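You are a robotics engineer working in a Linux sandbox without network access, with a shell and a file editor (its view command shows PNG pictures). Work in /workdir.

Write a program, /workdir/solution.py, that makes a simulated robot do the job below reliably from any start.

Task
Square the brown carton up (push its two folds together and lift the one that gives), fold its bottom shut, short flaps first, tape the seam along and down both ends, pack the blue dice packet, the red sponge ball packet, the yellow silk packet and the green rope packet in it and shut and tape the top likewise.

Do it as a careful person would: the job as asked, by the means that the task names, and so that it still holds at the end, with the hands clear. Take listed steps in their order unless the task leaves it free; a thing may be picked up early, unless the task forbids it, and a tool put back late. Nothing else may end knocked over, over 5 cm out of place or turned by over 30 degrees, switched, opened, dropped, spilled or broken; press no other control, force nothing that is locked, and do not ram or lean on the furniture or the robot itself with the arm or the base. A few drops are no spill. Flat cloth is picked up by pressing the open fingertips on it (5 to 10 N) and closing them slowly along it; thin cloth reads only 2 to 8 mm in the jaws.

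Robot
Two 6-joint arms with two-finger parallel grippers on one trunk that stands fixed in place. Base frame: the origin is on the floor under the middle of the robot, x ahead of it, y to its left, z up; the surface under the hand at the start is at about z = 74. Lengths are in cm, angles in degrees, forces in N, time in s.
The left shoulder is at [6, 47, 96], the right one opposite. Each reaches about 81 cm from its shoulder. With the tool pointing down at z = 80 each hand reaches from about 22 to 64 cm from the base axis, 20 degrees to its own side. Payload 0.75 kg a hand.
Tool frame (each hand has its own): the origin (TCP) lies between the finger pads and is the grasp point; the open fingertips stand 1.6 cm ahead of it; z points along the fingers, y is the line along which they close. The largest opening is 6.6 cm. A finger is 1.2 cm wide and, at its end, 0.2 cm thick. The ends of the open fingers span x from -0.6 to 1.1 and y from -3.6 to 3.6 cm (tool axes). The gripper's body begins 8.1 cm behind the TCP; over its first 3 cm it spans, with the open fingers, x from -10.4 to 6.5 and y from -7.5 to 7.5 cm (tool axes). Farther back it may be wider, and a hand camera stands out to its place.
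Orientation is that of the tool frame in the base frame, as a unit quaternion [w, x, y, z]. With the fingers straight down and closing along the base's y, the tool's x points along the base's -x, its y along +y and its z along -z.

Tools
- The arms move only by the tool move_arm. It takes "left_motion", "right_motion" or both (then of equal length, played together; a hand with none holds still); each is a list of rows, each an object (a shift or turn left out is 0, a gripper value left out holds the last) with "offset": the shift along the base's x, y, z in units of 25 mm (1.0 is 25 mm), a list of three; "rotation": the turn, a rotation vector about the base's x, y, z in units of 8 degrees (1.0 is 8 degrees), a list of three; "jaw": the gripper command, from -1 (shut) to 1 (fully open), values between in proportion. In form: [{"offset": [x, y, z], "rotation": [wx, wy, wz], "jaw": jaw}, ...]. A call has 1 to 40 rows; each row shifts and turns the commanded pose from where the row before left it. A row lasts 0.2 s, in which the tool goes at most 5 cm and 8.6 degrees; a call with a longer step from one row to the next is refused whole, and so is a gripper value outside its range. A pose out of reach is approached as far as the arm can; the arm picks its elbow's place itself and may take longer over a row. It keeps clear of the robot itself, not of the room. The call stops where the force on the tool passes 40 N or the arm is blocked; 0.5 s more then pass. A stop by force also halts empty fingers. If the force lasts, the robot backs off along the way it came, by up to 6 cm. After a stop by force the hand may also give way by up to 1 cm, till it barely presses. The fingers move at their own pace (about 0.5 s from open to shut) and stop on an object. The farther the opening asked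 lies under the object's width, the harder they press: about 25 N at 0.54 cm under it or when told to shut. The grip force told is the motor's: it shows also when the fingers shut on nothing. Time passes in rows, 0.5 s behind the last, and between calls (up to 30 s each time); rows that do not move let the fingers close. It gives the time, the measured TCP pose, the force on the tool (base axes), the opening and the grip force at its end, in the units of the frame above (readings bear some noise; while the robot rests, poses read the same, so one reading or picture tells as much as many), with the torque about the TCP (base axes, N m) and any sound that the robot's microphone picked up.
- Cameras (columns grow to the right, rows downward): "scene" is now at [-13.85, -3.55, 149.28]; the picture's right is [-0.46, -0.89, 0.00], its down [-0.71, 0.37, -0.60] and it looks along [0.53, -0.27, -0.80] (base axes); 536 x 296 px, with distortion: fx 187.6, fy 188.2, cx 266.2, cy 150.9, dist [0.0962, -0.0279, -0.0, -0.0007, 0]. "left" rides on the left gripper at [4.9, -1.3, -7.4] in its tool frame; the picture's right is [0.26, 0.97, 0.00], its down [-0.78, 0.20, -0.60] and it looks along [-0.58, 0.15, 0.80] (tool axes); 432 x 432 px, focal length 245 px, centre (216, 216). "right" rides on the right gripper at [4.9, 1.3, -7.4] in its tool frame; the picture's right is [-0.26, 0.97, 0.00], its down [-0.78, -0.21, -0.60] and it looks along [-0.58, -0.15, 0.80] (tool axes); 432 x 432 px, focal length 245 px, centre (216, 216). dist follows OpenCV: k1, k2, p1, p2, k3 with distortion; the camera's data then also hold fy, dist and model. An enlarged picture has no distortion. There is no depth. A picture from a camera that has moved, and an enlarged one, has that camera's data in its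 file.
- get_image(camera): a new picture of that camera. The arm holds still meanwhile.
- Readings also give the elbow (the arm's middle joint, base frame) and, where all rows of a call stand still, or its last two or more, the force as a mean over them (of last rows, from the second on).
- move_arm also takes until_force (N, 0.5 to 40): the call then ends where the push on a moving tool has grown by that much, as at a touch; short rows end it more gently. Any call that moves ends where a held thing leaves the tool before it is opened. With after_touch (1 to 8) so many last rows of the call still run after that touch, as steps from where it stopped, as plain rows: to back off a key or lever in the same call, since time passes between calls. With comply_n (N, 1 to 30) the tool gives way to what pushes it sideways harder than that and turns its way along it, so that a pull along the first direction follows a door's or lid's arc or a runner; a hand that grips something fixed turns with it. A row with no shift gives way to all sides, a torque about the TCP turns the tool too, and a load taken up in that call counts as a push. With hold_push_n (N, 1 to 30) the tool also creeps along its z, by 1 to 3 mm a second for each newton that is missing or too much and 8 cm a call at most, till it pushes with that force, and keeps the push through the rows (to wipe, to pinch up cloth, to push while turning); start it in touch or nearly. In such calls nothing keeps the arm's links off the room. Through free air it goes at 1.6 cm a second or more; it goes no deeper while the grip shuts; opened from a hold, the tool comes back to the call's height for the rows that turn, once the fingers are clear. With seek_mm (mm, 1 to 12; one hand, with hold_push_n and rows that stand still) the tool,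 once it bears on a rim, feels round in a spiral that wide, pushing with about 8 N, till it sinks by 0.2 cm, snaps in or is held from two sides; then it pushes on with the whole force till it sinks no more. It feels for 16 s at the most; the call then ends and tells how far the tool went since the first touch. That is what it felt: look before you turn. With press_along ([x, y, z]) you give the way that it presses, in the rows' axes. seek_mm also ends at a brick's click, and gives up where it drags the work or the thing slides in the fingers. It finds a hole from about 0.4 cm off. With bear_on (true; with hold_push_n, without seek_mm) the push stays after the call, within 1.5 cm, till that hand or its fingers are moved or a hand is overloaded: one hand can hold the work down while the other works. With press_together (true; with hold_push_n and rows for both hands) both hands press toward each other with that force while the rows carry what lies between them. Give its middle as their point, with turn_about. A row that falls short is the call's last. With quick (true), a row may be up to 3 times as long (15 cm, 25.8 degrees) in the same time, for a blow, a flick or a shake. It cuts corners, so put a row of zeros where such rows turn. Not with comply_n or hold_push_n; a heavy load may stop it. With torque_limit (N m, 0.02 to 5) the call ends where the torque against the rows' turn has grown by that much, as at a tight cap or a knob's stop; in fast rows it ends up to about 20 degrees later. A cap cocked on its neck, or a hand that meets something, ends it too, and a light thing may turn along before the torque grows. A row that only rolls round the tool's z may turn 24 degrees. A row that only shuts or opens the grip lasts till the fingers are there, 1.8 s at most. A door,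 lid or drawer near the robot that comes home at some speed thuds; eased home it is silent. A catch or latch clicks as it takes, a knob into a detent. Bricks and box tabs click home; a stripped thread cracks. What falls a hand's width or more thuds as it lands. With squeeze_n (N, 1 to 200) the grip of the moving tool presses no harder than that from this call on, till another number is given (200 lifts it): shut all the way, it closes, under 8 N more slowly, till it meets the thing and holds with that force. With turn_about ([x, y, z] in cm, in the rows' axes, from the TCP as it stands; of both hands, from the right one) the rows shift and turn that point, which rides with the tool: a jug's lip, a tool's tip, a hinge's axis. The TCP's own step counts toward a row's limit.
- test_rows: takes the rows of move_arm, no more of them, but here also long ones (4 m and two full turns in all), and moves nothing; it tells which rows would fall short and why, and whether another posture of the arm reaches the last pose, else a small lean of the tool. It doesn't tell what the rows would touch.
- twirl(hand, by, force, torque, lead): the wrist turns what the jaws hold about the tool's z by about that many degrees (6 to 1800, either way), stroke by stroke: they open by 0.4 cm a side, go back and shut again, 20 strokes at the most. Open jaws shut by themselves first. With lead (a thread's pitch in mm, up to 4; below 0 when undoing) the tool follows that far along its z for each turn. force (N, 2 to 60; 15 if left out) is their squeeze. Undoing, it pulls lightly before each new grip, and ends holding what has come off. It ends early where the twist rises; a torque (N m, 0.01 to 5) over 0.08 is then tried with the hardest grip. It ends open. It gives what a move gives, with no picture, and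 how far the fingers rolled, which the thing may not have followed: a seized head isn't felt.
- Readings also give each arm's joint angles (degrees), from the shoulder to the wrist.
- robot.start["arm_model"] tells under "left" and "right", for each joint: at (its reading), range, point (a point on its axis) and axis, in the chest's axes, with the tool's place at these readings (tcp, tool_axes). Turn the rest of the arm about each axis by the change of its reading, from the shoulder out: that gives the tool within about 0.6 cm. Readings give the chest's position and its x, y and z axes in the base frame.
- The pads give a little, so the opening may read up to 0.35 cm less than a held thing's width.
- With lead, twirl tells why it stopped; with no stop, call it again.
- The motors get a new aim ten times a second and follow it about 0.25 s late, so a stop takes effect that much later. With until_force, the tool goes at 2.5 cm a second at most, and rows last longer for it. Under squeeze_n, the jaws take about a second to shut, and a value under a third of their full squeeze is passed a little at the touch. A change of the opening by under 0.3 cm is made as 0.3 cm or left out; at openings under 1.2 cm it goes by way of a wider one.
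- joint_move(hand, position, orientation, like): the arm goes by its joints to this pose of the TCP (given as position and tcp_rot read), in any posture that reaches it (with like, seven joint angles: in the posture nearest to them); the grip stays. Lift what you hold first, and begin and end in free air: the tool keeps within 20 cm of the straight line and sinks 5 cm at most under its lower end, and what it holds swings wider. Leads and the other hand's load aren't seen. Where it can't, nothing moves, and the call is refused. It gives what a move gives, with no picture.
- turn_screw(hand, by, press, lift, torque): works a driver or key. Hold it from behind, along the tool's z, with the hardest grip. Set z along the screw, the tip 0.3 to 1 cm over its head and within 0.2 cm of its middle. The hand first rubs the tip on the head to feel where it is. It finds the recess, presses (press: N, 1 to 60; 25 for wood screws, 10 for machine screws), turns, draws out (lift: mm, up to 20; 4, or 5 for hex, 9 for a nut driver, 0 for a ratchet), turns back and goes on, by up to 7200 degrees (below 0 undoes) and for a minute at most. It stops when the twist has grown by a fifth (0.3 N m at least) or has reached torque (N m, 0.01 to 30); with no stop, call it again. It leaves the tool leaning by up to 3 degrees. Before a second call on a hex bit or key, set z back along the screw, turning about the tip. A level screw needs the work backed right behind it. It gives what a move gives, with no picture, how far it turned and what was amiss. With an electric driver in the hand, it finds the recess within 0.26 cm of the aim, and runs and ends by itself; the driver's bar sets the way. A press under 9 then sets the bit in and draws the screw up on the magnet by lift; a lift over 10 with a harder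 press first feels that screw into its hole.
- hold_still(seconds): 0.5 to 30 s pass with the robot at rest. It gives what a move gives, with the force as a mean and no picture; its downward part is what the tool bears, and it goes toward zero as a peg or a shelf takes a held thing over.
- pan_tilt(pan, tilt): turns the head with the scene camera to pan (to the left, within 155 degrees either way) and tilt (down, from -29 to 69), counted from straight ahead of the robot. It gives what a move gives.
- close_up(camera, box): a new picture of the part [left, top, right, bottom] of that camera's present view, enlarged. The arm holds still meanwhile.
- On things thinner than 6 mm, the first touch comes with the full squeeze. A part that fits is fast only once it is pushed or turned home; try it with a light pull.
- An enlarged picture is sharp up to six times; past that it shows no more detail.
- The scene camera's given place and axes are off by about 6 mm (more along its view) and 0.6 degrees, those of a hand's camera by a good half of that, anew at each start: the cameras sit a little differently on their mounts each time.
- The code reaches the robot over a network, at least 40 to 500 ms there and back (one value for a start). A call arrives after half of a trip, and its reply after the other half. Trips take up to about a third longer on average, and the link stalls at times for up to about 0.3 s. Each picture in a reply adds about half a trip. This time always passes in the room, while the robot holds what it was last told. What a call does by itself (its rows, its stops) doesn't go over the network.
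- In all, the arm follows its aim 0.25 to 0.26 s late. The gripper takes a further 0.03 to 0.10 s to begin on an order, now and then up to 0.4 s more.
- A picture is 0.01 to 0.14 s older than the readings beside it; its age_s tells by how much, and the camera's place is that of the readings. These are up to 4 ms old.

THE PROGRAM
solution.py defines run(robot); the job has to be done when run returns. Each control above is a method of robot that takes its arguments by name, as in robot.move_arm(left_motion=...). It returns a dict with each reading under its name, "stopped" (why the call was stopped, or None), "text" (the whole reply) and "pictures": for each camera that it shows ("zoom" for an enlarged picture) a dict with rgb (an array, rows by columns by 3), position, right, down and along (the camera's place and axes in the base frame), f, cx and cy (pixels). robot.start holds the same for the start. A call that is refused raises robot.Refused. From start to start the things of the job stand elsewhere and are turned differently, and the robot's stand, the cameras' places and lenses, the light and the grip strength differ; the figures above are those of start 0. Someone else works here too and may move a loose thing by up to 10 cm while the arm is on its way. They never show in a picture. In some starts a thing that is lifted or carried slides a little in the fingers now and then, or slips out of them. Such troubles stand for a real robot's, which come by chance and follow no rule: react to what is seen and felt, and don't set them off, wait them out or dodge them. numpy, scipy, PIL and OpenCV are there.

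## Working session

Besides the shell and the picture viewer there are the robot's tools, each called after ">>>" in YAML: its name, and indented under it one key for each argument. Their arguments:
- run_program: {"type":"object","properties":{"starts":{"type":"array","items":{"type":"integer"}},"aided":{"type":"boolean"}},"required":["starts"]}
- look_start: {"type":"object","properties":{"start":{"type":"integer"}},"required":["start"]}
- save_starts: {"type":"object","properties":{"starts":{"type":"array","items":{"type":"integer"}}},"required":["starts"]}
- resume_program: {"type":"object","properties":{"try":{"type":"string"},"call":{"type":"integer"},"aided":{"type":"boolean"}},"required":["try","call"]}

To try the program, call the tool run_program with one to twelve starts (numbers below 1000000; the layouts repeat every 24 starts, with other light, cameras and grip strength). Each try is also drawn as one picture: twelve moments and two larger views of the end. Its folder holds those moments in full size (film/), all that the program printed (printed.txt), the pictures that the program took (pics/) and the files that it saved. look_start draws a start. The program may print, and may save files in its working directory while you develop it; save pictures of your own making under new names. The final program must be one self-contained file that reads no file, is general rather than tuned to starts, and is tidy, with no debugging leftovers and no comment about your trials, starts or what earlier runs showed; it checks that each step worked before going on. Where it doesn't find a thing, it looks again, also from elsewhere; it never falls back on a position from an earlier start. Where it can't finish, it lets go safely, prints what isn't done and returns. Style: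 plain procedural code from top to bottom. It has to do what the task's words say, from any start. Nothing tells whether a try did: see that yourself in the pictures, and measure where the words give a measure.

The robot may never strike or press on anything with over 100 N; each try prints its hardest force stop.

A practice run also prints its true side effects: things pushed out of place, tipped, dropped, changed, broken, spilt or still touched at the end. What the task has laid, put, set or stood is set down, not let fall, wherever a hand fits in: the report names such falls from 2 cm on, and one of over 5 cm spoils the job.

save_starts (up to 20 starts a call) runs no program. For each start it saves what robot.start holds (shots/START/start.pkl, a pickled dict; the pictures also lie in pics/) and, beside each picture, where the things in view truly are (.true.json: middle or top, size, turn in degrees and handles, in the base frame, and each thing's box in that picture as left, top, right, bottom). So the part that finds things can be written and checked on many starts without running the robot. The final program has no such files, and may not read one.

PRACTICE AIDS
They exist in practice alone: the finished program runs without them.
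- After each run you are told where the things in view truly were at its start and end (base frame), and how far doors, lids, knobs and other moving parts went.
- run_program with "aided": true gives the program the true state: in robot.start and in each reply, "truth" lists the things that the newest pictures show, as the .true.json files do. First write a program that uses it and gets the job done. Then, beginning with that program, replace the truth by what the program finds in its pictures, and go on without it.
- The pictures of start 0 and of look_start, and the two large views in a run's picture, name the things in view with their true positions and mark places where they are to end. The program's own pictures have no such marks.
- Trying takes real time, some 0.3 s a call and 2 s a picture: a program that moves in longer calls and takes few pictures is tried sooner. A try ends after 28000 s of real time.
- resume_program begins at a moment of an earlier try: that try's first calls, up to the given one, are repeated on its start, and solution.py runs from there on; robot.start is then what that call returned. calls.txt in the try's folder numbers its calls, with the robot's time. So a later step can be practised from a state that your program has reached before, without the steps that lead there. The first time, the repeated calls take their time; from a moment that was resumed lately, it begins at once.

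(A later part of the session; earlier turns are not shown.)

```bash
cd /workdir && cat src/10_base.py src/90_run.py dev/drv.py dev/f4.py
```

```text
from contextlib import suppress

import cv2
import numpy as np
from scipy import ndimage
from scipy.optimize import least_squares
from scipy.spatial.transform import Rotation

# Lengths are in cm and angles in degrees, in the base frame.
TABLE = 74.0
HANDS = ('left', 'right')
SIDE = {'left': 1, 'right': -1}
Z = np.array([0.0, 0.0, 1.0])
FLAT = np.array([1.0, 1.0, 0.0])
TIPS = np.array([0.35, 0.0, 1.6])

# What is known about this run: readings, aims, calibration and where things are.
S = {}


class Trouble(Exception):
    """A step that did not work and that trying again did not mend."""


# ---------------------------------------------------------------- geometry

def vec(*a):
    return np.array(a, float)


def sind(a):
    return np.sin(np.radians(a))


def cosd(a):
    return np.cos(np.radians(a))


def norm(v):
    return float(np.linalg.norm(v))


def unit(v):
    return np.asarray(v, float) / norm(v)


def wrap(a, period=360, middle=0):
    return (a - middle + period / 2) % period - period / 2 + middle


def heading(a):
    return vec(cosd(a), sind(a), 0)


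def bearing(v):
    return float(np.degrees(np.arctan2(v[1], v[0])))


def level(p, z):
    return vec(p[0], p[1], z)


def turned(v):
    """The matrix of a rotation vector."""
    return Rotation.from_rotvec(np.radians(v)).as_matrix()


def rot(axis, a):
    return turned(unit(axis) * a)


def rotvec(R):
    return np.degrees(Rotation.from_matrix(R).as_rotvec())


def tilted(d, tilt, roll=0):
    """Tool axes with the fingers leaning from straight down toward the level direction d."""
    y = np.cross(Z, d)
    z = d * sind(tilt) - Z * cosd(tilt)
    return np.column_stack([np.cross(y, z), y, z]) @ rot(Z, roll)


def pointing(z, x):
    """Tool axes with the fingers along z and the tool's x as near to x as can be."""
    x = unit(x - z * (x @ z))
    return np.column_stack([x, np.cross(z, x), z])


def finger_back(s):
    """The point s cm up the fingers' edge on the side of the camera's mount, in tool axes."""
    return vec(-0.14 - 0.35 * s, 0, 1.6 - 0.94 * s)


def finger_front(s):
    """The same on the side of the hand's camera."""
    return vec(0.85 + 0.19 * s, 0, 1.6 - 0.98 * s)


def tool_at(place, R, point=TIPS):
    """The pose that puts a point of the tool, by default the fingertips, at a place."""
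    return place - R @ np.asarray(point, float), R


# ---------------------------------------------------------------- the arms

def shoulder(h):
    return vec(6, 47 * SIDE[h], 96)


def forward(h, q):
    """The tool's pose at six joint angles."""
    y = vec(0, 1, 0)
    upper = turned(Z * q[0]) @ turned(y * q[1])
    fore = upper @ turned(y * q[2])
    R = fore @ turned(Z * q[3]) @ turned(y * q[4]) @ turned(Z * q[5])
    return shoulder(h) + upper @ vec(5.96, 0, 30) + fore[:, 2] * 30 + R[:, 2] * 19.97, R


def stretch(h, p, R):
    """How far the wrist lies from the shoulder; the arm is straight at about 60."""
    return norm(p - R[:, 2] * 19.97 - shoulder(h))


def inverse(h, p, R):
    """The joint angles for a pose, with the wrist bent the way it is now."""
    w = p - R[:, 2] * 19.97 - shoulder(h)
    upper, fore, crook = np.hypot(5.96, 30), 30.0, np.arctan2(5.96, 30)
    d = min(norm(w), upper + fore - 1e-6)
    q0 = np.arctan2(w[1], w[0])
    q1 = np.arctan2(np.hypot(w[0], w[1]), w[2]) - crook
    q1 -= np.arccos((upper ** 2 + d * d - fore ** 2) / (2 * upper * d))
    q2 = np.arccos((d * d - upper ** 2 - fore ** 2) / (2 * upper * fore)) + crook
    M = Rotation.from_euler('ZY', [q0, q1 + q2]).as_matrix().T @ R
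    q = np.degrees([q0, q1, q2, np.arctan2(M[1, 2], M[0, 2]),
                    np.arccos(np.clip(M[2, 2], -1, 1)), np.arctan2(M[2, 1], -M[2, 0])])
    if S['reply'][h + '_joint angles'][5] < 0:
        q[3:] = wrap(q[3] + 180), -q[4], wrap(q[5] + 180)
    return q


def corrected(h, p, R, sign):
    """Takes a pose as read to the true one (sign 1) or back (sign -1)."""
    q = inverse(h, p, R)
    p0, R0 = forward(h, q)
    p1, R1 = forward(h, q + sign * S['offsets'][h])
    return p + p1 - p0, R1 @ R0.T @ R


def strain(h, p, R):
    """Above 0 where a pose comes close to the end of the arm's reach or of a joint."""
    q, d = inverse(h, p, R), stretch(h, p, R)
    return max(d - 57, 25 - d, (q[1] - 64) / 2.5, (abs(q[3]) - 160) / 3, (q[4] - 115) / 3, (abs(q[5]) - 165) / 3)


def easiest(h, options, poses):
    """The first option whose poses lie well within a hand's reach, or else the one nearest to that."""
    return min(options, key=lambda option: max(0, *[strain(h, *w[:2]) for w in poses(option)]))


def in_reach(h, p, R):
    out = p - R[:, 2] * 19.97 - shoulder(h)
    return p - unit(out) * max(0, norm(out) - 59.5), R


def call(name, **args):
    reply = getattr(S['robot'], name)(**args)
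    if 'left_position' in reply:
        S['reply'] = reply
    return reply


def reading(h):
    w, x, y, z = S['reply'][h + '_tcp_rot']
    return np.array(S['reply'][h + '_position'], float), Rotation.from_quat([x, y, z, w]).as_matrix()


def pose(h):
    return corrected(h, *reading(h), 1)


def aim(h):
    return corrected(h, *S['aim'][h], 1)


def gap(h):
    return S['reply'][h + '_finger_gap']


def force(h):
    return vec(*S['reply'][h + '_wrist_force'])


def heard(sound):
    return any(line.startswith('heard') and sound in line for line in S['reply']['text'].splitlines())


def move(left=None, right=None, step=3.0, turn=7.0, still=0, **options):
    """Runs each hand through its waypoints (place, axes[, opening]). False if it was stopped."""
    ways = {h: [w] if isinstance(w, tuple) else list(w) for h, w in zip(HANDS, (left, right)) if w}
    rows = {h: [] for h in ways}
    at = {h: S['aim'][h] for h in ways}
    for k in range(max(map(len, ways.values()))):
        points = {h: w[min(k, len(w) - 1)] for h, w in ways.items()}
        to = {h: in_reach(h, *corrected(h, w[0], w[1], -1)) for h, w in points.items()}
        legs = {h: (to[h][0] - at[h][0], rotvec(to[h][1] @ at[h][1].T)) for h in ways}
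        n = int(np.ceil(max(max(norm(d) / step, norm(w) / turn, 0.5) for d, w in legs.values())))
        for h, (d, w) in legs.items():
            row = {'offset': (d / n / 2.5).tolist(), 'rotation': (w / n / 8).tolist()}
            if len(points[h]) > 2:
                row['jaw'] = float(np.clip(points[h][2] / 3.3 - 1, -1, 1))
            rows[h] += [row] * n
        at = to
    rows = {h: r + [{'offset': [0, 0, 0]}] * still for h, r in rows.items()}
    for first in range(0, len(rows[next(iter(rows))]), 40):
        reply = call('move_arm', **{h + '_motion': r[first:first + 40] for h, r in rows.items()}, **options)
        short = [h for h in ways if reply['stopped'] or h + ' hand out of reach' in reply['text']]
        if short:
            break
    for h in ways:
        S['aim'][h] = reading(h) if h in short else at[h]
    if 'hold_push_n' in options:
        S['crept'] |= set(ways)
    return not short


def shift(left=None, right=None, **options):
    shifts = {h: d for h, d in zip(HANDS, (left, right)) if d is not None}
    return move(**{h: (aim(h)[0] + d, aim(h)[1]) for h, d in shifts.items()}, **options)


def jaws(h, opening, still=3, **options):
    return move(**{h: aim(h) + (opening,)}, still=still, **options)


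def between(h, a, b, t):
    """The pose part of the way from a to b, with the wrist's roll kept inside its range."""
    p = a[0] + (b[0] - a[0]) * t
    axis = np.cross(a[1][:, 2], b[1][:, 2])
    angle = np.degrees(np.arctan2(norm(axis), a[1][:, 2] @ b[1][:, 2]))
    R = rot(axis, angle * t) @ a[1] if angle > 0.01 else a[1]
    roll = inverse(h, *a[:2])[5] * (1 - t) + inverse(h, *b[:2])[5] * t
    return p, R @ rot(Z, roll - inverse(h, p, R)[5])


def travel(left=None, right=None, step=4.0, turn=8.0, **options):
    """Like move, for long ways through free air."""
    ways = {}
    for h, way in zip(HANDS, (left, right)):
        if way:
            ways[h], a = [], aim(h)
            for b in [way] if isinstance(way, tuple) else way:
                ways[h] += [between(h, a, b, t) + b[2:] for t in np.linspace(0, 1, 7)[1:]]
                a = b
    return move(**ways, step=step, turn=turn, **options)


def follow(left=None, right=None, point=(0, 0, 0), mask=1, gain=0.7, cap=4.0, lagging=False, **options):
    """Takes waypoints one call at a time, and adds to each what a point of the tool has lagged so far."""
    ways = {h: w for h, w in zip(HANDS, (left, right)) if w}
    lag = {h: (aim(h)[0] - pose(h)[0]) * lagging for h in ways}
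    for points in zip(*ways.values()):
        if not move(**{h: (w[0] + lag[h],) + w[1:] for h, w in zip(ways, points)}, **options):
            return False
        for h, w in zip(ways, points):
            p, R = pose(h)
            lag[h] = lag[h] + gain * mask * (w[0] - p + (w[1] - R) @ point)
            lag[h] *= min(1, cap / max(norm(lag[h]), 1e-6))
    return True


def come_down(height=4.0, point=(0, 0, 0), **goals):
    """Lowers hands onto their poses from above, all in one direction so that friction stays the same."""
    ways = {h: [(g[0] + Z * height * k,) + g[1:] for k in (1, 0.5, 0.15, 0)] for h, g in goals.items()}
    return follow(**ways, point=point, gain=0.8, step=1.2, still=1)


def raised(goal, height):
    return (goal[0] + Z * height,) + goal[1:]


def relax(*hands):
    """Takes the push out of hands that bear on something."""
    move(**{h: pose(h) for h in hands}, step=1)


def bear_down(h, push):
    """Has a hand that rests on something press it down, and keep pressing while the other one works."""
    move(**{h: aim(h)}, hold_push_n=push, press_along=[0, 0, -1], bear_on=True, still=20)


def let_up(h):
    shift(**{h: Z * 7}, step=1)
    reset_aim(h)


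def touch_down(h, depth, push):
    """Lowers a hand till it meets something. Friction can stop it early, so it has to stop twice in one place."""
    goal, last = raised(aim(h), -depth), None
    for _ in range(7):
        if move(**{h: goal}, step=0.4, until_force=push):
            return False
        if last is not None and norm(pose(h)[0] - last) < 0.15:
            break
        last = pose(h)[0]
    return True


def parked(h):
    return vec(27, 50 * SIDE[h], 104), tilted(heading(0), 0), 6.6


def reset_aim(h):
    """Sets a hand's aim anew in free air, as pressing with a set force shifts it by an unknown way."""
    if h in S['crept']:
        p, R = S['aim'][h]
        x, y, z, w = Rotation.from_matrix(R).as_quat().tolist()
        with suppress(S['robot'].Refused):
            call('joint_move', hand=h, position=p.tolist(), orientation=[w, x, y, z],
                 like=list(S['reply'][h + '_joint angles']))
            S['crept'].remove(h)


def park(*hands):
    """Takes empty hands up and out of the camera's view."""
    up = {h: Z * (103 - pose(h)[0][2]) for h in hands if pose(h)[0][2] < 100}
    if up:
        shift(**up)
    if hands:
        travel(**{h: parked(h) for h in hands})
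    for h in hands:
        reset_aim(h)


# ---------------------------------------------------------------- the cameras

def camera(picture, error):
    """A scene picture's camera with its error of place and turn taken out."""
    axes = np.column_stack([picture['right'], picture['down'], picture['along']])
    return dict(picture, place=picture['position'] + error[:3], axes=turned(error[3:]) @ axes)


def project(cam, points):
    d = (np.asarray(points, float) - cam['place']) @ cam['axes']
    xy = d[..., :2] / d[..., 2:]
    if 'dist' in cam:
        r2 = (xy ** 2).sum(-1, keepdims=True)
        xy = xy * (1 + cam['dist'][0] * r2 + cam['dist'][1] * r2 ** 2)
    return xy * vec(cam['f'], cam.get('fy', cam['f'])) + vec(cam['cx'], cam['cy'])


def look_at(place, half):
    """An enlarged scene picture that shows about half cm above and below a place, unless a hand is to look."""
    if S['hand looks']:
        return look_from_above(S['box']['rim'] + vec(20, 0, 0) if half > 25 and 'box' in S else place)
    cam = camera(S['scene'], S['lens'])
    rows, columns = cam['rgb'].shape[:2]
    r = half * cam['f'] / norm(place - cam['place']) * vec(columns / rows, 1)
    middle = np.clip(project(cam, place), r, vec(columns, rows) - r)
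    box = [int(round(v)) for v in (*(middle - r), *(middle + r))]
    return camera(call('close_up', camera='scene', box=box)['pictures']['zoom'], S['lens'])


def hand_view(h):
    """A picture from a hand's camera, placed by where that hand truly is."""
    picture = call('get_image', camera=h)['pictures'][h]
    (p, R), (q, Q) = reading(h), pose(h)
    axes = np.column_stack([picture['right'], picture['down'], picture['along']])
    return dict(picture, place=q + Q @ R.T @ (picture['position'] - p), axes=Q @ R.T @ axes)


def look_from_above(place):
    """A picture of a place from the nearest free hand. Of the whole table, only the part behind the box needs one."""
    h = min(HANDS, key=lambda h: (h in S['busy'], norm(place - shoulder(h))))
    d = unit((place - shoulder(h)) * FLAT)
    travel(**{h: (level(place - d * 6, 106), tilted(d, 0), 6.6)}, still=2)
    return hand_view(h)


# ---------------------------------------------------------------- the job

def begin(robot):
    S.update(robot=robot, reply=robot.start, lens=np.zeros(6), offsets={h: np.zeros(6) for h in HANDS}, busy=set(),
             crept=set(), packed=set())
    S['aim'], S['hand looks'] = {h: reading(h) for h in HANDS}, False
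    park(*HANDS)
    call('pan_tilt', pan=-15, tilt=48)
    S['scene'] = call('get_image', camera='scene')['pictures']['scene']


def shut_flaps():
    fold_short_flaps()
    tuck_short_flaps()
    fold_long_flaps()


def let_go():
    """Lays down what the hands hold and takes them clear."""
    if 'right' in S['busy']:
        shift(right=Z * (108 - pose('right')[0][2]), step=1.5)
        put_gun_back()
    relax(*HANDS)
    for h in HANDS:
        jaws(h, 6.6, squeeze_n=200)
    park(*HANDS)


def run(robot):
    steps = [('finding the things', (calibrate, survey, make_room)),
             ('squaring the carton up', (square_up, stand_up)),
             ('folding its bottom shut', (shut_flaps,)),
             ('taping its bottom', (tape_seam,)),
             ('packing it', (turn_over, spread_long_flaps, pack)),
             ('folding its top shut', (shut_flaps,)),
             ('taping its top', (tape_seam,))]
    begin(robot)
    try:
        while steps:
            for action in steps[0][1]:
                action()
            steps.pop(0)
    except (Trouble, robot.Refused) as trouble:
        print(f'Stopped, as {trouble}. Not done:', ', '.join(what for what, _ in steps))
        with suppress(Trouble, robot.Refused):
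            let_go()
    try:
        if 'gun home' in S:
            slide_gun(*S['gun home'])
    except (Trouble, robot.Refused) as trouble:
        print(f'The tape gun is not back at its place, as {trouble}.')
def run(robot):
    if robot.start['time_s']>0: name=autoresume(robot); name=RENAME.get(name,name)
    else: begin(robot); name=STEPS[0]
    try:
        for k in range(STEPS.index(name),len(STEPS)):
            n=STEPS[k]
            if n!=name: stage(n)
            if n==STOP: return
            D['stage']=n; D['dbg']=DBGS.get(n,0); globals()['s_'+n]()
        stage('end')
    except Trouble as e: log('TROUBLE',e)

def s_cal(): calibrate()
def s_survey(): survey()
def s_room(): make_room()
def s_square(): square_up()
def s_stand(): D['at']=level(work_place(ACROSS),86); stand_up()
def s_short(): D['at']=S['box']['rim']; fold_short_flaps()
def s_tuck(): D['at']=S['box']['rim']; tuck_short_flaps()
def s_long(): D['at']=S['box']['rim']; fold_long_flaps()
def s_tape(): D['at']=S['box']['rim']; tape_seam()
def s_flip(): D['at']=level(S['box']['rim'],87); turn_over()
def s_flare(): spread_long_flaps()
def s_pack(): pack(); tr('packet')
s_short2,s_tuck2,s_long2,s_tape2=s_short,s_tuck,s_long,s_tape
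def s_home(): slide_gun(*S['gun home'])
STEPS=['cal','survey','room','square','stand','short','tuck','long','tape','flip','flare','pack','short2','tuck2','long2','tape2','home']
```

```bash
cd /workdir && cat src/60_box.py src/80_pack.py
```

```text
# ---------------------------------------------------------------- handling the box

# Headings of the box's length: across the robot for the short flaps and for packing, away from it for the rest.
ACROSS, AWAY = -86.0, -10.0
BOX_HALF = vec(11.4, 7.8)


def box_axes():
    """The middle of the box's rim, the direction of its length and the one across it."""
    u = heading(S['box']['yaw'])
    return S['box']['rim'], u, np.cross(Z, u)


def upright():
    return S['box']['rim'][2] < RIM_UPRIGHT + 3


def work_place(yaw):
    """Where the box stands clear of the tray and as near as can be to the middle of both hands' reach."""
    def cost(p):
        faults = [2.5 - clearance(S['tray'], p, yaw, BOX_HALF),
                  S['edge'] - outline(p, yaw, (-11.4, 11.4), (-7.8, 7.8))[:, 0].min()]
        return np.maximum(faults, 0).sum() + 0.05 * norm(p - vec(41, -16, 0))

    return min((vec(x, y, 0) for x in np.arange(39, 44, 0.5) for y in np.arange(-26, -15, 0.5)), key=cost)


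def room_by_box(p, R, half, flaps):
    """How far a hand stays clear of the box, with flaps that stand so high."""
    body = p + block((-10.4, -2, 6.5), (-7.5, 0, 7.5), (-8.1, -11)) @ R.T
    low = np.vstack([body[body[:, 2] < S['box']['rim'][2] + flaps], p + block((0,), (-5, 5), (-4,)) @ R.T])
    return clearance(low, S['box']['rim'], S['box']['yaw'], half)


def raise_tube():
    """Takes the lying tube by its upper bottom flap and stands it on its top flaps."""
    middle, u, w = box_axes()
    middle, goal = level(middle, TABLE + 7.85), work_place(ACROSS)

    def hold(angle, along, lift=2.5):
        t = angle / 90
        B = rot(Z, wrap(ACROSS - S['box']['yaw']) * t ** 3) @ rot(-u, angle)
        place = middle + (goal - middle) * vec(t, t ** 3, 0)
        place[2] = TABLE + 12.45 * sind(angle) + 7.85 * cosd(angle) + lift * min(1, 2 * t)
        return place + B @ (u * along - w * 10.8 + Z * 7.65), B @ rot(-u, max(0, 22 - angle)) @ pointing(w, u)

    along = min(np.arange(-6, 3.1), key=lambda k: abs(k) / 4 + max(0, *[strain('right', *hold(a, k)) + 1 for a in (0, 90)]))
    p, R = hold(0, along)
    travel(right=[(p + Z * 18 - w * 3, hold(60, along)[1], 6.6), (p - w * 5.5 + Z * 4, R)])
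    follow(right=[(p - w * k + Z * k * 0.37, R) for k in (5, 4, 2, 0)], step=1, still=1)
    jaws('right', 0, 5)
    move(right=[hold(a, along) for a in range(10, 91, 10)], step=1.5, turn=5)
    DBG('up')
    follow(right=[hold(90, along, lift) for lift in (2.5, 2.5, 1.3, 0.2)], mask=FLAT, step=0.6, still=1)
    DBG('down')
    jaws('right', 4)
    shift(right=Z * 6)
    park('right')
    return dict(S['box'], rim=level(goal, RIM_UPSIDE_DOWN), yaw=ACROSS, lying=False)


def stand_up():
    for _ in range(3):
        S['box'] = insist('the opened carton', likeliest_box, raise_tube(), S['box'])
        if not S['box']['lying']:
            return
    raise Trouble('the carton does not stay on its end')


def move_box(goal, goal_yaw, lift, true_up=0.0):
    """Takes the standing box by its right-hand long flap to a place and a heading, and slides that side on by true_up."""
    rim, u, w = box_axes()
    turn = wrap(goal_yaw - S['box']['yaw'])
    flare = max(0, -S['box']['flaps'][3])
    out, up = (Z * cosd(a) - w * sind(a) for a in (flare, min(flare, 15)))
    hinge = -heading(S['box']['yaw'] + 90 - S['box']['skew']) * 7.65

    def held(t, height, side):
        B = rot(Z, turn * t)
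        return rim + (goal - rim) * FLAT * t + B @ (hinge + up * 6.2) + Z * height, B @ pointing(-up, u * side)

    side = easiest('right', (-1, 1), lambda k: [held(t, 0, k) for t in np.linspace(0, 1, 7)])

    def hold(t, height):
        return held(t, height, side)

    R = hold(0, 0)[1]
    travel(right=(rim + hinge + out * 11.2 + Z * 4, R, 4.5))
    follow(right=[(rim + hinge + out * (6.2 + k), R) for k in (5, 4, 1.5, 0)], step=1, still=1)
    jaws('right', 0, 4)
    if lift:
        follow(right=[hold(t, lift) for t in (0, 0.25, 0.5, 0.75, 1, 1)] + [hold(1, lift / 2), hold(1, 0)],
               mask=FLAT, step=1, turn=5)
        DBG('carried')
    if true_up:
        shift(right=heading(goal_yaw) * true_up + Z * 0.4, step=0.4, still=2)
        DBG('trued')
    jaws('right', 4)
    relax('right')
    shift(right=rot(Z, turn) @ out * 5 + Z * 2)
    park('right')
    S['box'].update(rim=level(goal, rim[2]), yaw=goal_yaw)
    see_box()


def place_box(yaw):
    """Brings the box to the work place at a heading, and trues it up while its walls are still loose."""
    goal = work_place(yaw)
    for _ in range(5):
        box = S['box']
        loose = not upright() and box['flaps'][0] < 45
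        if norm((goal - box['rim']) * FLAT) > 2 or abs(wrap(yaw - box['yaw'])) > 6:
            move_box(goal, yaw, 0.3 if S['packed'] else 3)
        elif loose and abs(box['skew']) > 4:
            move_box(box['rim'], box['yaw'], 0, 15.3 * sind(box['skew']) + 0.5 * np.sign(box['skew']))
        else:
            return


def push_short_flaps():
    """Folds both short flaps in at once, so that the box stays put."""
    rim, u, w = box_axes()

    def at(h, tilt, angle, radius, off=0.3):
        n = SIDE[h] * heading(S['box']['yaw'] - S['box']['skew'] * np.interp(angle, (16, 48), (1, 0)))
        spot = rim - Z * 0.3 - u * SIDE[h] * 11.2 + rot(np.cross(Z, n), angle) @ (Z * radius - n * off)
        return tool_at(spot, tilted(n, tilt), finger_front(0) if angle > 50 else finger_back(0)) + (6,)

    tilts = {h: easiest(h, range(41, 54, 2), lambda t: [at(h, t, 112, 4.2)]) for h in HANDS}
    travel(**{h: at(h, tilts[h], 0, 13, 3) for h in HANDS})
    come_down(**{h: at(h, tilts[h], 0, 5.7, 1.8) for h in HANDS})
    DBG('short', tilts)
    for angles in ((0, 8, 16), (26, 37, 48), (60, 72, 84), (98, 112)):
        follow(**{h: [at(h, tilts[h], a, np.interp(a, (0, 60, 90), (5.7, 4.6, 4.2))) for a in angles] for h in HANDS},
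               point=TIPS, step=0.7, turn=3)
        DBG(angles[-1])
    shift(left=Z * 6, right=Z * 6, step=1.5)
    shift(left=Z * 6 - u * 8, right=Z * 8 + u * 5)
    park(*HANDS)
    S['box']['flaps'][:2] = 62
    see_box(0, 1)


def fold_short_flaps():
    for _ in range(3):
        place_box(ACROSS)
        push_short_flaps()
        if min(S['box']['flaps'][:2]) > 40:
            return
    raise Trouble('the short flaps do not stay folded')


def tuck(end):
    """Bends a short flap far down between the jaws, so that it springs back no higher than level."""
    rim, u, w = box_axes()
    packed = bool(S['packed'])

    def at(inside, height, jaw):
        return tool_at(rim + u * end * (11.2 - inside) + Z * height, tilted(w, 10)) + (jaw,)

    travel(right=at(1.5, 10, 6.6))
    come_down(right=at(1.5, 3, 6.6), point=TIPS)
    follow(right=[at(1.5, z, 6.6) for z in (0, -2.5, -3.6)], point=TIPS, step=0.8)
    DBG('in')
    move(right=(aim('right')[0] + u * end * 1.2, aim('right')[1], 1), step=0.3, still=6, squeeze_n=10 if packed else 200)
    DBG('tucked')
    if packed:
        call('hold_still', seconds=20)
        DBG('held')
    move(right=(aim('right')[0] - u * end * 2.5, aim('right')[1], 6), step=0.8, still=1, squeeze_n=200)
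    DBG('open')
    shift(right=Z * 14, step=1.5)
    S['box']['flaps'][0 if end > 0 else 1] = 86 if packed else 96


def tuck_short_flaps():
    for attempt in range(4):
        place_box(AWAY)
        ends = [end for end, angle in zip((1, -1), S['box']['flaps']) if angle < 70 or attempt == 0]
        if not ends:
            return
        for end in ends:
            tuck(end)
        park('right')
        see_box(0, 1)
    raise Trouble('the short flaps spring back too far')


def hold_top(along, aside, opening, push):
    """Presses the left fingertips on the folded long flaps and leaves them there."""
    rim, u, w = box_axes()
    spot = rim + u * along + w * aside

    def at(height, tilt):
        place = spot + Z * (height + 0.2) + w * max(0, height - 2.5) * (not aside)
        return tool_at(place, tilted(heading(-75 if aside else -64), tilt), finger_front(0)) + (opening,)

    tilt = easiest('left', range(50, 65, 2), lambda t: [at(2, t)])
    travel(left=at(9, tilt))
    follow(left=[at(z, tilt) for z in (7, 6, 5, 4, 3, 2, 1, 0.3)], point=TIPS, gain=0.6, step=0.6)
    bear_down('left', push)
    S['box']['flaps'][:] = 90
    S['busy'].add('left')


def leave_top():
    let_up('left')
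    park('left')
    S['busy'].discard('left')


def push_long_flaps():
    """Folds both long flaps in and leaves the left hand holding them down.

    The empty box would tip, so its flaps are pushed at once. The packed one would slide, so one hand stays it.
    """
    rim, u, w = box_axes()
    axes = {'left': tilted(heading(-78), 52), 'right': tilted(w, 48)}

    def at(h, inside, height):
        return tool_at(rim + u + w * SIDE[h] * (7.6 - inside) + Z * (height + 0.2), axes[h]) + (0,)

    def lead(**ways):
        follow(**{h: [at(h, *p) for p in points] for h, points in ways.items()}, point=TIPS, gain=0.6, step=0.7)
        DBG([w[-1] for w in ways.values()])

    flare = dict(zip(HANDS, np.maximum(0, -S['box']['flaps'][2:])))
    out = {h: -2.5 - 7.4 * sind(flare[h]) for h in HANDS}
    under = {h: [(out[h], min(2, 7.4 * cosd(flare[h]) - 2.7))] * 2 for h in HANDS}
    rise = [(-4.3, 1.4), (-3.7, 2.3), (-3, 3.1), (-2.1, 3.7), (-1.1, 4.1), (-0.2, 4.5)]
    fold = [(0, 5), (0.8, 5), (1.6, 5), (2.4, 4.9), (3.1, 4.5), (3.7, 3.8), (4.2, 3), (4.5, 2), (4.5, 1), (4.5, 0.2), (4.5, -0.3)]
    travel(**{h: at(h, out[h] - 1.5, 11) for h in HANDS})
    come_down(**{h: at(h, out[h], 5) for h in HANDS}, point=TIPS)
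    if upright() or max(flare.values()) > 20:
        lead(left=under['left'] + [(-4.4, 0.5), (-2.5, -0.3), (-1.3, -0.8), (-0.6, -0.8)],
             right=under['right'] + [(-5.4, 1.2)] + rise[:3])
        lead(right=rise[3:] + fold[1:])
        lead(left=[(-2.5, -0.3), (-3.8, 0.8)] + rise[1:] + fold[1:])
    else:
        lead(**{h: [(-1, 5)] + fold for h in HANDS})
    shift(left=Z * 4 + w * 1.5, step=1)
    shift(left=Z * 4)
    hold_top(-4.5, 0, 6.6, 18)
    DBG('held')
    shift(right=Z * 4 - w, step=1)
    shift(right=Z * 6 - w * 8)
    park('right')


def fold_long_flaps():
    for _ in range(3):
        push_long_flaps()
        shut, ajar = find_box(S['box']), find_box(dict(S['box'], flaps=vec(90, 90, 50, 50)), (2, 3))
        box = ajar if not shut or ajar and ajar['fit'] > shut['fit'] + 0.05 else shut
        if box and min(box['flaps'][2:]) > 80 and norm(box['rim'] - S['box']['rim']) < 3.5:
            S['box'] = box
            return
        leave_top()
        S['box']['flaps'][2:] = 50
        see_box(0, 1, 2, 3)
    raise Trouble('the long flaps do not lie flat')


def turn_over():
    """Lifts the box between the open fingertips of both hands and turns it the right way up."""
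    rim, u, w = box_axes()
    middle = level(rim, TABLE + 10.8)
    lag = {h: np.zeros(3) for h in HANDS}
    twist = {h: np.eye(3) for h in HANDS}

    def at(h, roll, tilt, height, off=0.0):
        return tool_at(middle + Z * height + w * SIDE[h] * (7.85 + off), tilted(-w * SIDE[h], tilt, roll * SIDE[h])) + (6.6,)

    def carry(*points):
        """Both hands have to stay on one axis and square to the walls, or the box slips."""
        for point in points:
            goals = {h: at(h, *point) for h in HANDS}
            move(**{h: (g[0] + lag[h], twist[h] @ g[1]) for h, g in goals.items()}, step=1, turn=6, still=1,
                 hold_push_n=9, press_together=True)
            for h, g in goals.items():
                p, R = pose(h)
                miss = g[0] - p
                lag[h] = np.clip(lag[h] + 0.7 * (miss - w * (miss @ w)), -5, 5)
                twist[h] = turned(0.6 * rotvec(g[1] @ R.T)) @ twist[h]
            DBG_FLIP(point, goals)
        DBG(points[-1])

    travel(**{h: at(h, 180, 55, 17, 5) for h in HANDS})
    come_down(8, **{h: at(h, 180, 55, 0, 1.8) for h in HANDS}, point=TIPS)
    shift(left=-w * 2.3, right=w * 2.3, step=0.5, still=2)
    lag.update({h: aim(h)[0] - at(h, 180, 55, 0)[0] for h in HANDS})
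    carry(*[(180, 55, 0)] * 3)
    carry((180, 64, 2.5), (180, 74, 5), (180, 83, 7.5), (180, 90, 9), (180, 90, 9))
    carry(*[(roll, 90, 9) for roll in range(200, 361, 20)])
    carry((0, 83, 6), (0, 74, 2), (0, 64, -1), (0, 56, -2.5), (0, 54, -3.8))
    shift(left=w * 5, right=-w * 5, step=0.7)
    shift(left=w * 3 + Z * 16, right=Z * 16 - w * 3, step=2)
    park(*HANDS)
    S['box'].update(rim=level(rim, RIM_UPRIGHT), flaps=np.zeros(4), skew=0.0, strip=False)
    see_box()


def spread_long_flaps():
    """Bends both long flaps outward at once, to let a hand into the box."""
    rim, u, w = box_axes()
    axes = {'left': tilted(heading(-80), 40), 'right': tilted(w, 42)}

    def at(h, angle, above=0.1):
        edge = rim + w * SIDE[h] * (7.65 + 7.4 * sind(angle)) + Z * (7.4 * cosd(angle) + above)
        return tool_at(edge, axes[h], finger_front(3)) + (0,)

    travel(**{h: at(h, -8, 6) for h in HANDS})
    come_down(3, **{h: at(h, -8, 0.7) for h in HANDS}, point=TIPS)
    follow(**{h: [at(h, a) for a in np.linspace(0, 58, 8)] for h in HANDS}, gain=0.6, step=0.7)
    DBG('spread')
    relax(*HANDS)
    shift(left=Z * 7, right=Z * 7, step=1.5)
    park(*HANDS)
    S['box']['flaps'][2:] = -33
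    see_box(2, 3)


# ---------------------------------------------------------------- packing

# The corner of the box that each packet goes to, along and across it. The two low ones share an end.
CORNERS = {'yellow': (1, 1), 'blue': (1, -1), 'red': (-1, 1), 'green': (-1, -1)}
BOX_FLOOR = TABLE + 0.75


def handover_place():
    """The spot beside the tray where the left hand sets packets down for the right one, and their heading there."""
    def cost(p):
        yaw = bearing(p - shoulder('left'))
        faults = [1.5 - clearance(S['tray'], p, yaw, (5.5, 4)), S['edge'] + 7 - p[0],
                  strain('left', p, tilted(heading(yaw), 30)) / 3, strain('right', p - heading(yaw) * 2.3, tilted(heading(yaw), 8)) + 0.5]
        return np.maximum(faults, 0).sum() - 0.05 * p[1]

    p = min((vec(x, y, TABLE + 2.5) for x in range(30, 46) for y in range(-22, 1)), key=cost)
    return level(p, TABLE), bearing(p - shoulder('left'))


def grip_height(name):
    """How far above a packet's middle the jaws take it."""
    height = PACKETS[name][2]
    return max(height - 0.9, 2.1) - height / 2


def floor_at(place):
    return TRAY_FLOOR if clearance([place], *S['tray place'], (10.5, 13.5)) < 0 else TABLE


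def packet_near(h, name, place, yaw):
    """A packet as a hand's camera sees it near a place, or None."""
    cam = hand_view(h)
    place, yaw, _ = match(cam, packet_model(name), place, 4, yaw + np.arange(-30, 31, 6), 0.25)
    place, yaw, score = match(cam, packet_model(name), place, 1, yaw + np.arange(-5, 5.1, 1), 0.16)
    return (place, yaw) if score > 0.3 else None


def holds(h):
    return 1.8 < gap(h) < 5.4


def pick(h, name, found, grip, wary):
    """Looks at a packet from close by, takes it in the pose that grip gives and lifts it. True if it is held.

    A wary hand gives up where its camera does not show the packet at its place.
    """
    def back(k, aside=0.0):
        p, R = grip(*found)
        return p + unit(Z - R[:, 2]) * k + R[:, 0] * aside, R, PACKETS[name][1] + 1.9 if wary else 6.6

    travel(**{h: [(level(back(9)[0], 97),) + back(9)[1:], back(9, 2.5 * (h == 'right'))]}, still=1)
    seen = packet_near(h, name, *found)
    if seen and norm(seen[0] - found[0]) < 2.5:
        found = seen
    elif wary:
        return False
    follow(**{h: [back(k) for k in (7, 5.8, 4.8)]}, gain=0.8, step=1.2, still=1)
    seen = packet_near(h, name, *found)
    if wary and not (seen and abs((seen[0] - found[0]) @ back(0)[1][:, 1]) < 0.8 and norm(seen[0] - found[0]) < 2):
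        return False
    follow(**{h: [back(k) for k in (3, 1.2, 0)]}, gain=0.8, step=1.2, still=1, lagging=True)
    DBG('down', at=found[0], half=14)
    jaws(h, 0, 4)
    if not holds(h):
        jaws(h, 6.6)
    shift(**{h: Z * 3}, step=1)
    shift(**{h: Z * 7}, step=2)
    return holds(h)


def set_down(h, goal, height):
    """Lowers a held packet from a height onto its place and lets go."""
    opening = gap(h) + 1.3
    follow(**{h: [raised(goal, z) for z in (height, height - 1.5, 3, 1.5)]}, gain=0.8, step=1.2, still=1)
    shift(**{h: Z * (goal[0] - pose(h)[0])[2]}, step=0.4, until_force=14)
    DBG('set', at=goal[0], half=20)
    jaws(h, opening)
    shift(**{h: -goal[1][:, 2] * 4}, step=1)


def tray_way():
    """The direction of the tray's length that leads away from the left shoulder."""
    middle, yaw = S['tray place']
    return heading(wrap(yaw + 90, 180, bearing(middle - shoulder('left'))))


def draw_near(name, place):
    """Hooks the left fingertips behind a packet at the far end of the tray and draws it past the tray's middle."""
    _, width, height = PACKETS[name]
    way = tray_way()
    goal = S['tray place'][0] - way * 5

    def hook(p, turn, tilt):
        spot = level(p + way * (width / 2 + 3), TRAY_FLOOR + max(1.5, height - 1.4))
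        return tool_at(spot, tilted(heading(bearing(way) + turn), tilt), finger_front(0)) + (3.5,)

    turn, tilt = easiest('left', [(-2.5 * k, 42 + k) for k in range(12)], lambda option: [hook(place, *option)])
    travel(left=raised(hook(place, turn, tilt), 14))
    come_down(5, left=hook(place, turn, tilt), point=TIPS)
    DBG('hook', turn, tilt, at=place, half=16)
    follow(left=[hook(place + (goal - place) * t, turn * (1 - t), tilt) for t in np.linspace(0, 1, 9)[1:]],
           point=TIPS, gain=0.6, lagging=True, step=0.7)
    DBG('drawn', at=place, half=16)
    shift(left=Z * 4 + way * 2, step=1)
    park('left')


def left_grip(name, option, place, yaw):
    """The left hand's pose at a packet. For reach it tilts, then twists, leans and keeps to the packet's near end."""
    tilt, twist, lean, back = option
    yaw = wrap(yaw, 180, bearing(place - shoulder('left')))
    side = np.sign(wrap(bearing(place - shoulder('left')) - yaw))
    d = heading(yaw + side * twist)
    return place + Z * grip_height(name) - heading(yaw) * back, rot(d, side * lean) @ tilted(d, tilt)


def fetch(name, found, wary):
    """Brings a packet to the handover spot with the left hand. True if it has left its place."""
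    spot, spot_yaw = S['handover']

    def leaving(option):
        height = PACKETS[name][2] / 2 + grip_height(name)
        return spot + Z * height - heading(spot_yaw) * option[3], tilted(heading(spot_yaw), option[0])

    options = [(tilt, 0, 0, 0) for tilt in range(20, 37, 4)] + [(36, 0, 0, 1), (36, 0, 0, 2)]
    options += [(36 + 6 * k, 15 * k, 12 * k, 2) for k in np.linspace(0.1, 1, 10)]
    option = easiest('left', options, lambda o: [left_grip(name, o, *found), leaving(o)])
    DBG('fetch', option)
    held = pick('left', name, found, lambda *packet: left_grip(name, option, *packet), wary)
    if held:
        travel(left=raised(leaving(option), 9), step=3, turn=6)
        if holds('left'):
            set_down('left', leaving(option), 7)
    park('left')
    return held


def right_grip(name, place, yaw):
    """The right hand's pose at a packet that points along yaw: off its middle, so that the hand fits into the box."""
    d = heading(yaw)
    return place + Z * grip_height(name) + d * (6.15 - PACKETS[name][0] / 2), tilted(d, -8)


def right_grip_fault(name, place, yaw):
    p, R = right_grip(name, place, yaw)
    return max(0, strain('right', p, R)) + 2 * max(0, -room_by_box(p, R, (11.5, 12), 8.5))


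def shows_in_box(name):
    """Whether the right hand's camera, held over the box, shows a packet's colour on the box's floor."""
    cam = hand_view('right')
    floor = plan_view(cam, colours(cam['rgb'])[name + ' packet'], level(S['box']['rim'], BOX_FLOOR + 2.5), (14, 21), 0.5)
    log('   in box', name, floor.sum() / 4)
    return floor.sum() / 4 > 8


def put_in(name, found, wary):
    """Takes a packet with the right hand and sets it down in its corner of the box."""
    rim, u, w = box_axes()
    along, across = CORNERS[name]
    goal = (level(rim + u * along * 3.8 + w * across * 3, BOX_FLOOR + PACKETS[name][2] / 2 + grip_height(name) + 0.6),
            rot(u, across * 14) @ tilted(-along * u, -8))
    if pick('right', name, found, lambda place, yaw: right_grip(name, place, wrap(yaw, 180, found[1])), wary):
        shift(right=Z * (99 - aim('right')[0][2]), step=2)
        travel(right=raised(goal, 21), step=3, turn=6)
        if holds('right'):
            set_down('right', goal, 11)
            shift(right=Z * 16, step=2)
        jaws('right', 6.6)
        if shows_in_box(name):
            S['packed'].add(name)
    park('right')


def look_for_packet(name, place):
    """Finds a packet near a place, or else anywhere on the table."""
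    found = find_packet(name, place, 11, floor_at(place)) or insist(
        f'the {name} packet', find_packet, name, vec(44, -5, 0), (26, 38), TABLE)
    if floor_at(found[0]) != floor_at(place):
        found = find_packet(name, found[0], 3, floor_at(found[0])) or found
    return found


def pack_one(name):
    """Takes a packet from wherever it lies now one step nearer to the box, till it is inside."""
    place, stays = S['packets'][name][0], 0
    for attempt in range(10):
        last = place
        place, yaw = look_for_packet(name, place)
        stays = stays + 1 if attempt and norm(place - last) < 1 else 0
        yaw = min((yaw, yaw + 180), key=lambda a: right_grip_fault(name, place, a))
        far = strain('left', *left_grip(name, (28, 0, 0, 0), place, yaw)) > 0 and (place - S['tray place'][0]) @ tray_way() > 2
        if clearance([place], S['box']['rim'], S['box']['yaw'], BOX_HALF) < 0:
            S['packed'].add(name)
        elif floor_at(place) == TABLE and right_grip_fault(name, place, yaw) < 2.2:
            see_box()
            put_in(name, (place, yaw), stays < 3)
        elif floor_at(place) != TABLE and far and len(S['packed']) == 3 and stays < 2:
            draw_near(name, place)
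        elif fetch(name, (place, yaw), stays < 2):
            place = S['handover'][0]
        if name in S['packed']:
            return
    raise Trouble(f'I cannot get the {name} packet into the box')


def pack():
    S['handover'] = handover_place()
    move_box(vec(42, S['handover'][0][1] - 21.5, 0), ACROSS, 3)
    S['packets'] = {name: look_for_packet(name, place) for name, (place, _) in S['packets'].items()}
    for name in sorted(PACKETS, key=lambda n: S['packets'][n][0] @ tray_way()):
        pack_one(name)
    see_box()
```

```bash
cd /workdir && cat dev/t_tape.py && cat dev/off.py | head -60 && ls runs | tail -15
```

```text
import sys
exec(open('/workdir/dev/off.py').read())
out=[]
log=lambda *a: out.append(a[1])
for d in sys.argv[1:]:
    for r in recs(d):
        if 'is_taped' not in r['by']: continue
        cam=use(r); rim,u,w=box_axes(); res=[]
        e=1 if r['cam']=='right' else -1
        tail=[rim+u*e*11.4-Z*k for k in (1,6 if upright() else 4.7)]
        ok=shows_tape(cam,*tail); s=f"{r['dir'][9:]}:{r['n']} {e} {int(ok)} {out[-1].min()}/{out[-1].max()}"
        if e<0: ok=shows_tape(cam,rim+u*10.2+Z*.2,rim-u*10.2+Z*.2); s+=f" seam {int(ok)} {out[-1].min()}"
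        print(s,end=' | ')
    print()
# offline helpers
import sys,glob,pickle,os,io
sys.path.insert(0,'/workdir/dev')
for _f in sorted(glob.glob('/workdir/src/*.py')): exec(compile(open(_f).read(),_f,'exec'))
np.set_printoptions(precision=2,suppress=True,linewidth=200)
from PIL import Image
def recs(d,**flt):
    out=[]
    for f in sorted(glob.glob(f'/workdir/runs/{d}/p[0-9]*.pkl')):
        r=pickle.load(open(f,'rb')); r['dir']=f.split('/')[-2]
        if all((v in r[k] if k=='by' else r.get(k)==v) for k,v in flt.items()): out.append(r)
    return out
def use(r):
    S['hand looks']=False; S.update(r['S']); S['reply']=r['reply']
    return camera(r['pic'],S['lens']) if r['cam']=='scene' else hview(r)
def tile(ims,cols,out='/workdir/view/a.png',scale=1):
    h=max(i.shape[0] for i in ims); w=max(i.shape[1] for i in ims); rows=-(-len(ims)//cols)
    M=np.zeros((rows*h,cols*w,3),np.uint8)
    for k,i in enumerate(ims):
        if i.ndim==2: i=np.repeat(i[...,None],3,2)
        M[k//cols*h:k//cols*h+i.shape[0],k%cols*w:k%cols*w+i.shape[1]]=np.clip(i,0,255)
    if scale!=1: M=cv2.resize(M,None,fx=scale,fy=scale,interpolation=cv2.INTER_AREA if scale<1 else cv2.INTER_CUBIC)
    Image.fromarray(M).save(out)
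def line(im,cam,P,col=(0,255,0),closed=False,k=1):
    uv=project(cam,np.array(P))*k+(k-1)/2
    cv2.polylines(im,[np.round(uv*16).astype(np.int32)],closed,col,1,cv2.LINE_AA,4)
def text(im,s,col=(255,255,0),at=(3,12)):
    cv2.putText(im,str(s),at,cv2.FONT_HERSHEY_SIMPLEX,.42,col,1,cv2.LINE_AA)

def offcal(R):
    global look_at
    keep=look_at; views=[]
    for r in R:
        h=r['tag'] if r['tag'] in HANDS else None
        if 'sight' in r['by']: h=min(HANDS,key=lambda h:abs(r['reply'][h+'_position'][2]-89))
        if h:
            cam=use(r); look_at=lambda *a:cam; views.append(sight(h))
    look_at=keep
    return fit_errors(views)

def tgun(r):
    g = r['T']['red tape gun']; G = vec(*g['centre']); d = G - vec(*g['handles'][0]); y = -pose('right')[1][:, 1]
    n = unit(np.cross(d, y)); gx = rot(n, -np.degrees(np.arctan2(1.8, 9.3))) @ unit(d); gy = np.cross(n, gx)
    return G, np.column_stack([gx, gy, n])

def tgun2(r):
    g = r['T']['red tape gun']; G = vec(*g['centre']); d = unit(G - vec(*g['handles'][0])); n0 = tgun(r)[1][:, 2]
    n = min((rot(d, a) @ n0 for a in np.arange(-25, 25, 0.25)), key=lambda n: abs(n[2] - cosd(g['tilt'])))
    gx = rot(n, -np.degrees(np.arctan2(1.8, 9.3))) @ d
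    return G, np.column_stack([gx, np.cross(n, gx), n])

def hview(r):
    global call
    keep=call; call=lambda *a,**k:{'pictures':{r['cam']:r['pic']}}
    try: return hand_view(r['cam']) if 'offsets' in S else r['pic']
    finally: call=keep
136_start1
137_start3
138_start3
139_start10
139_start11
139_start12
139_start13
139_start14
139_start15
139_start16
139_start2
139_start5
139_start6
139_start8
139_start9
```

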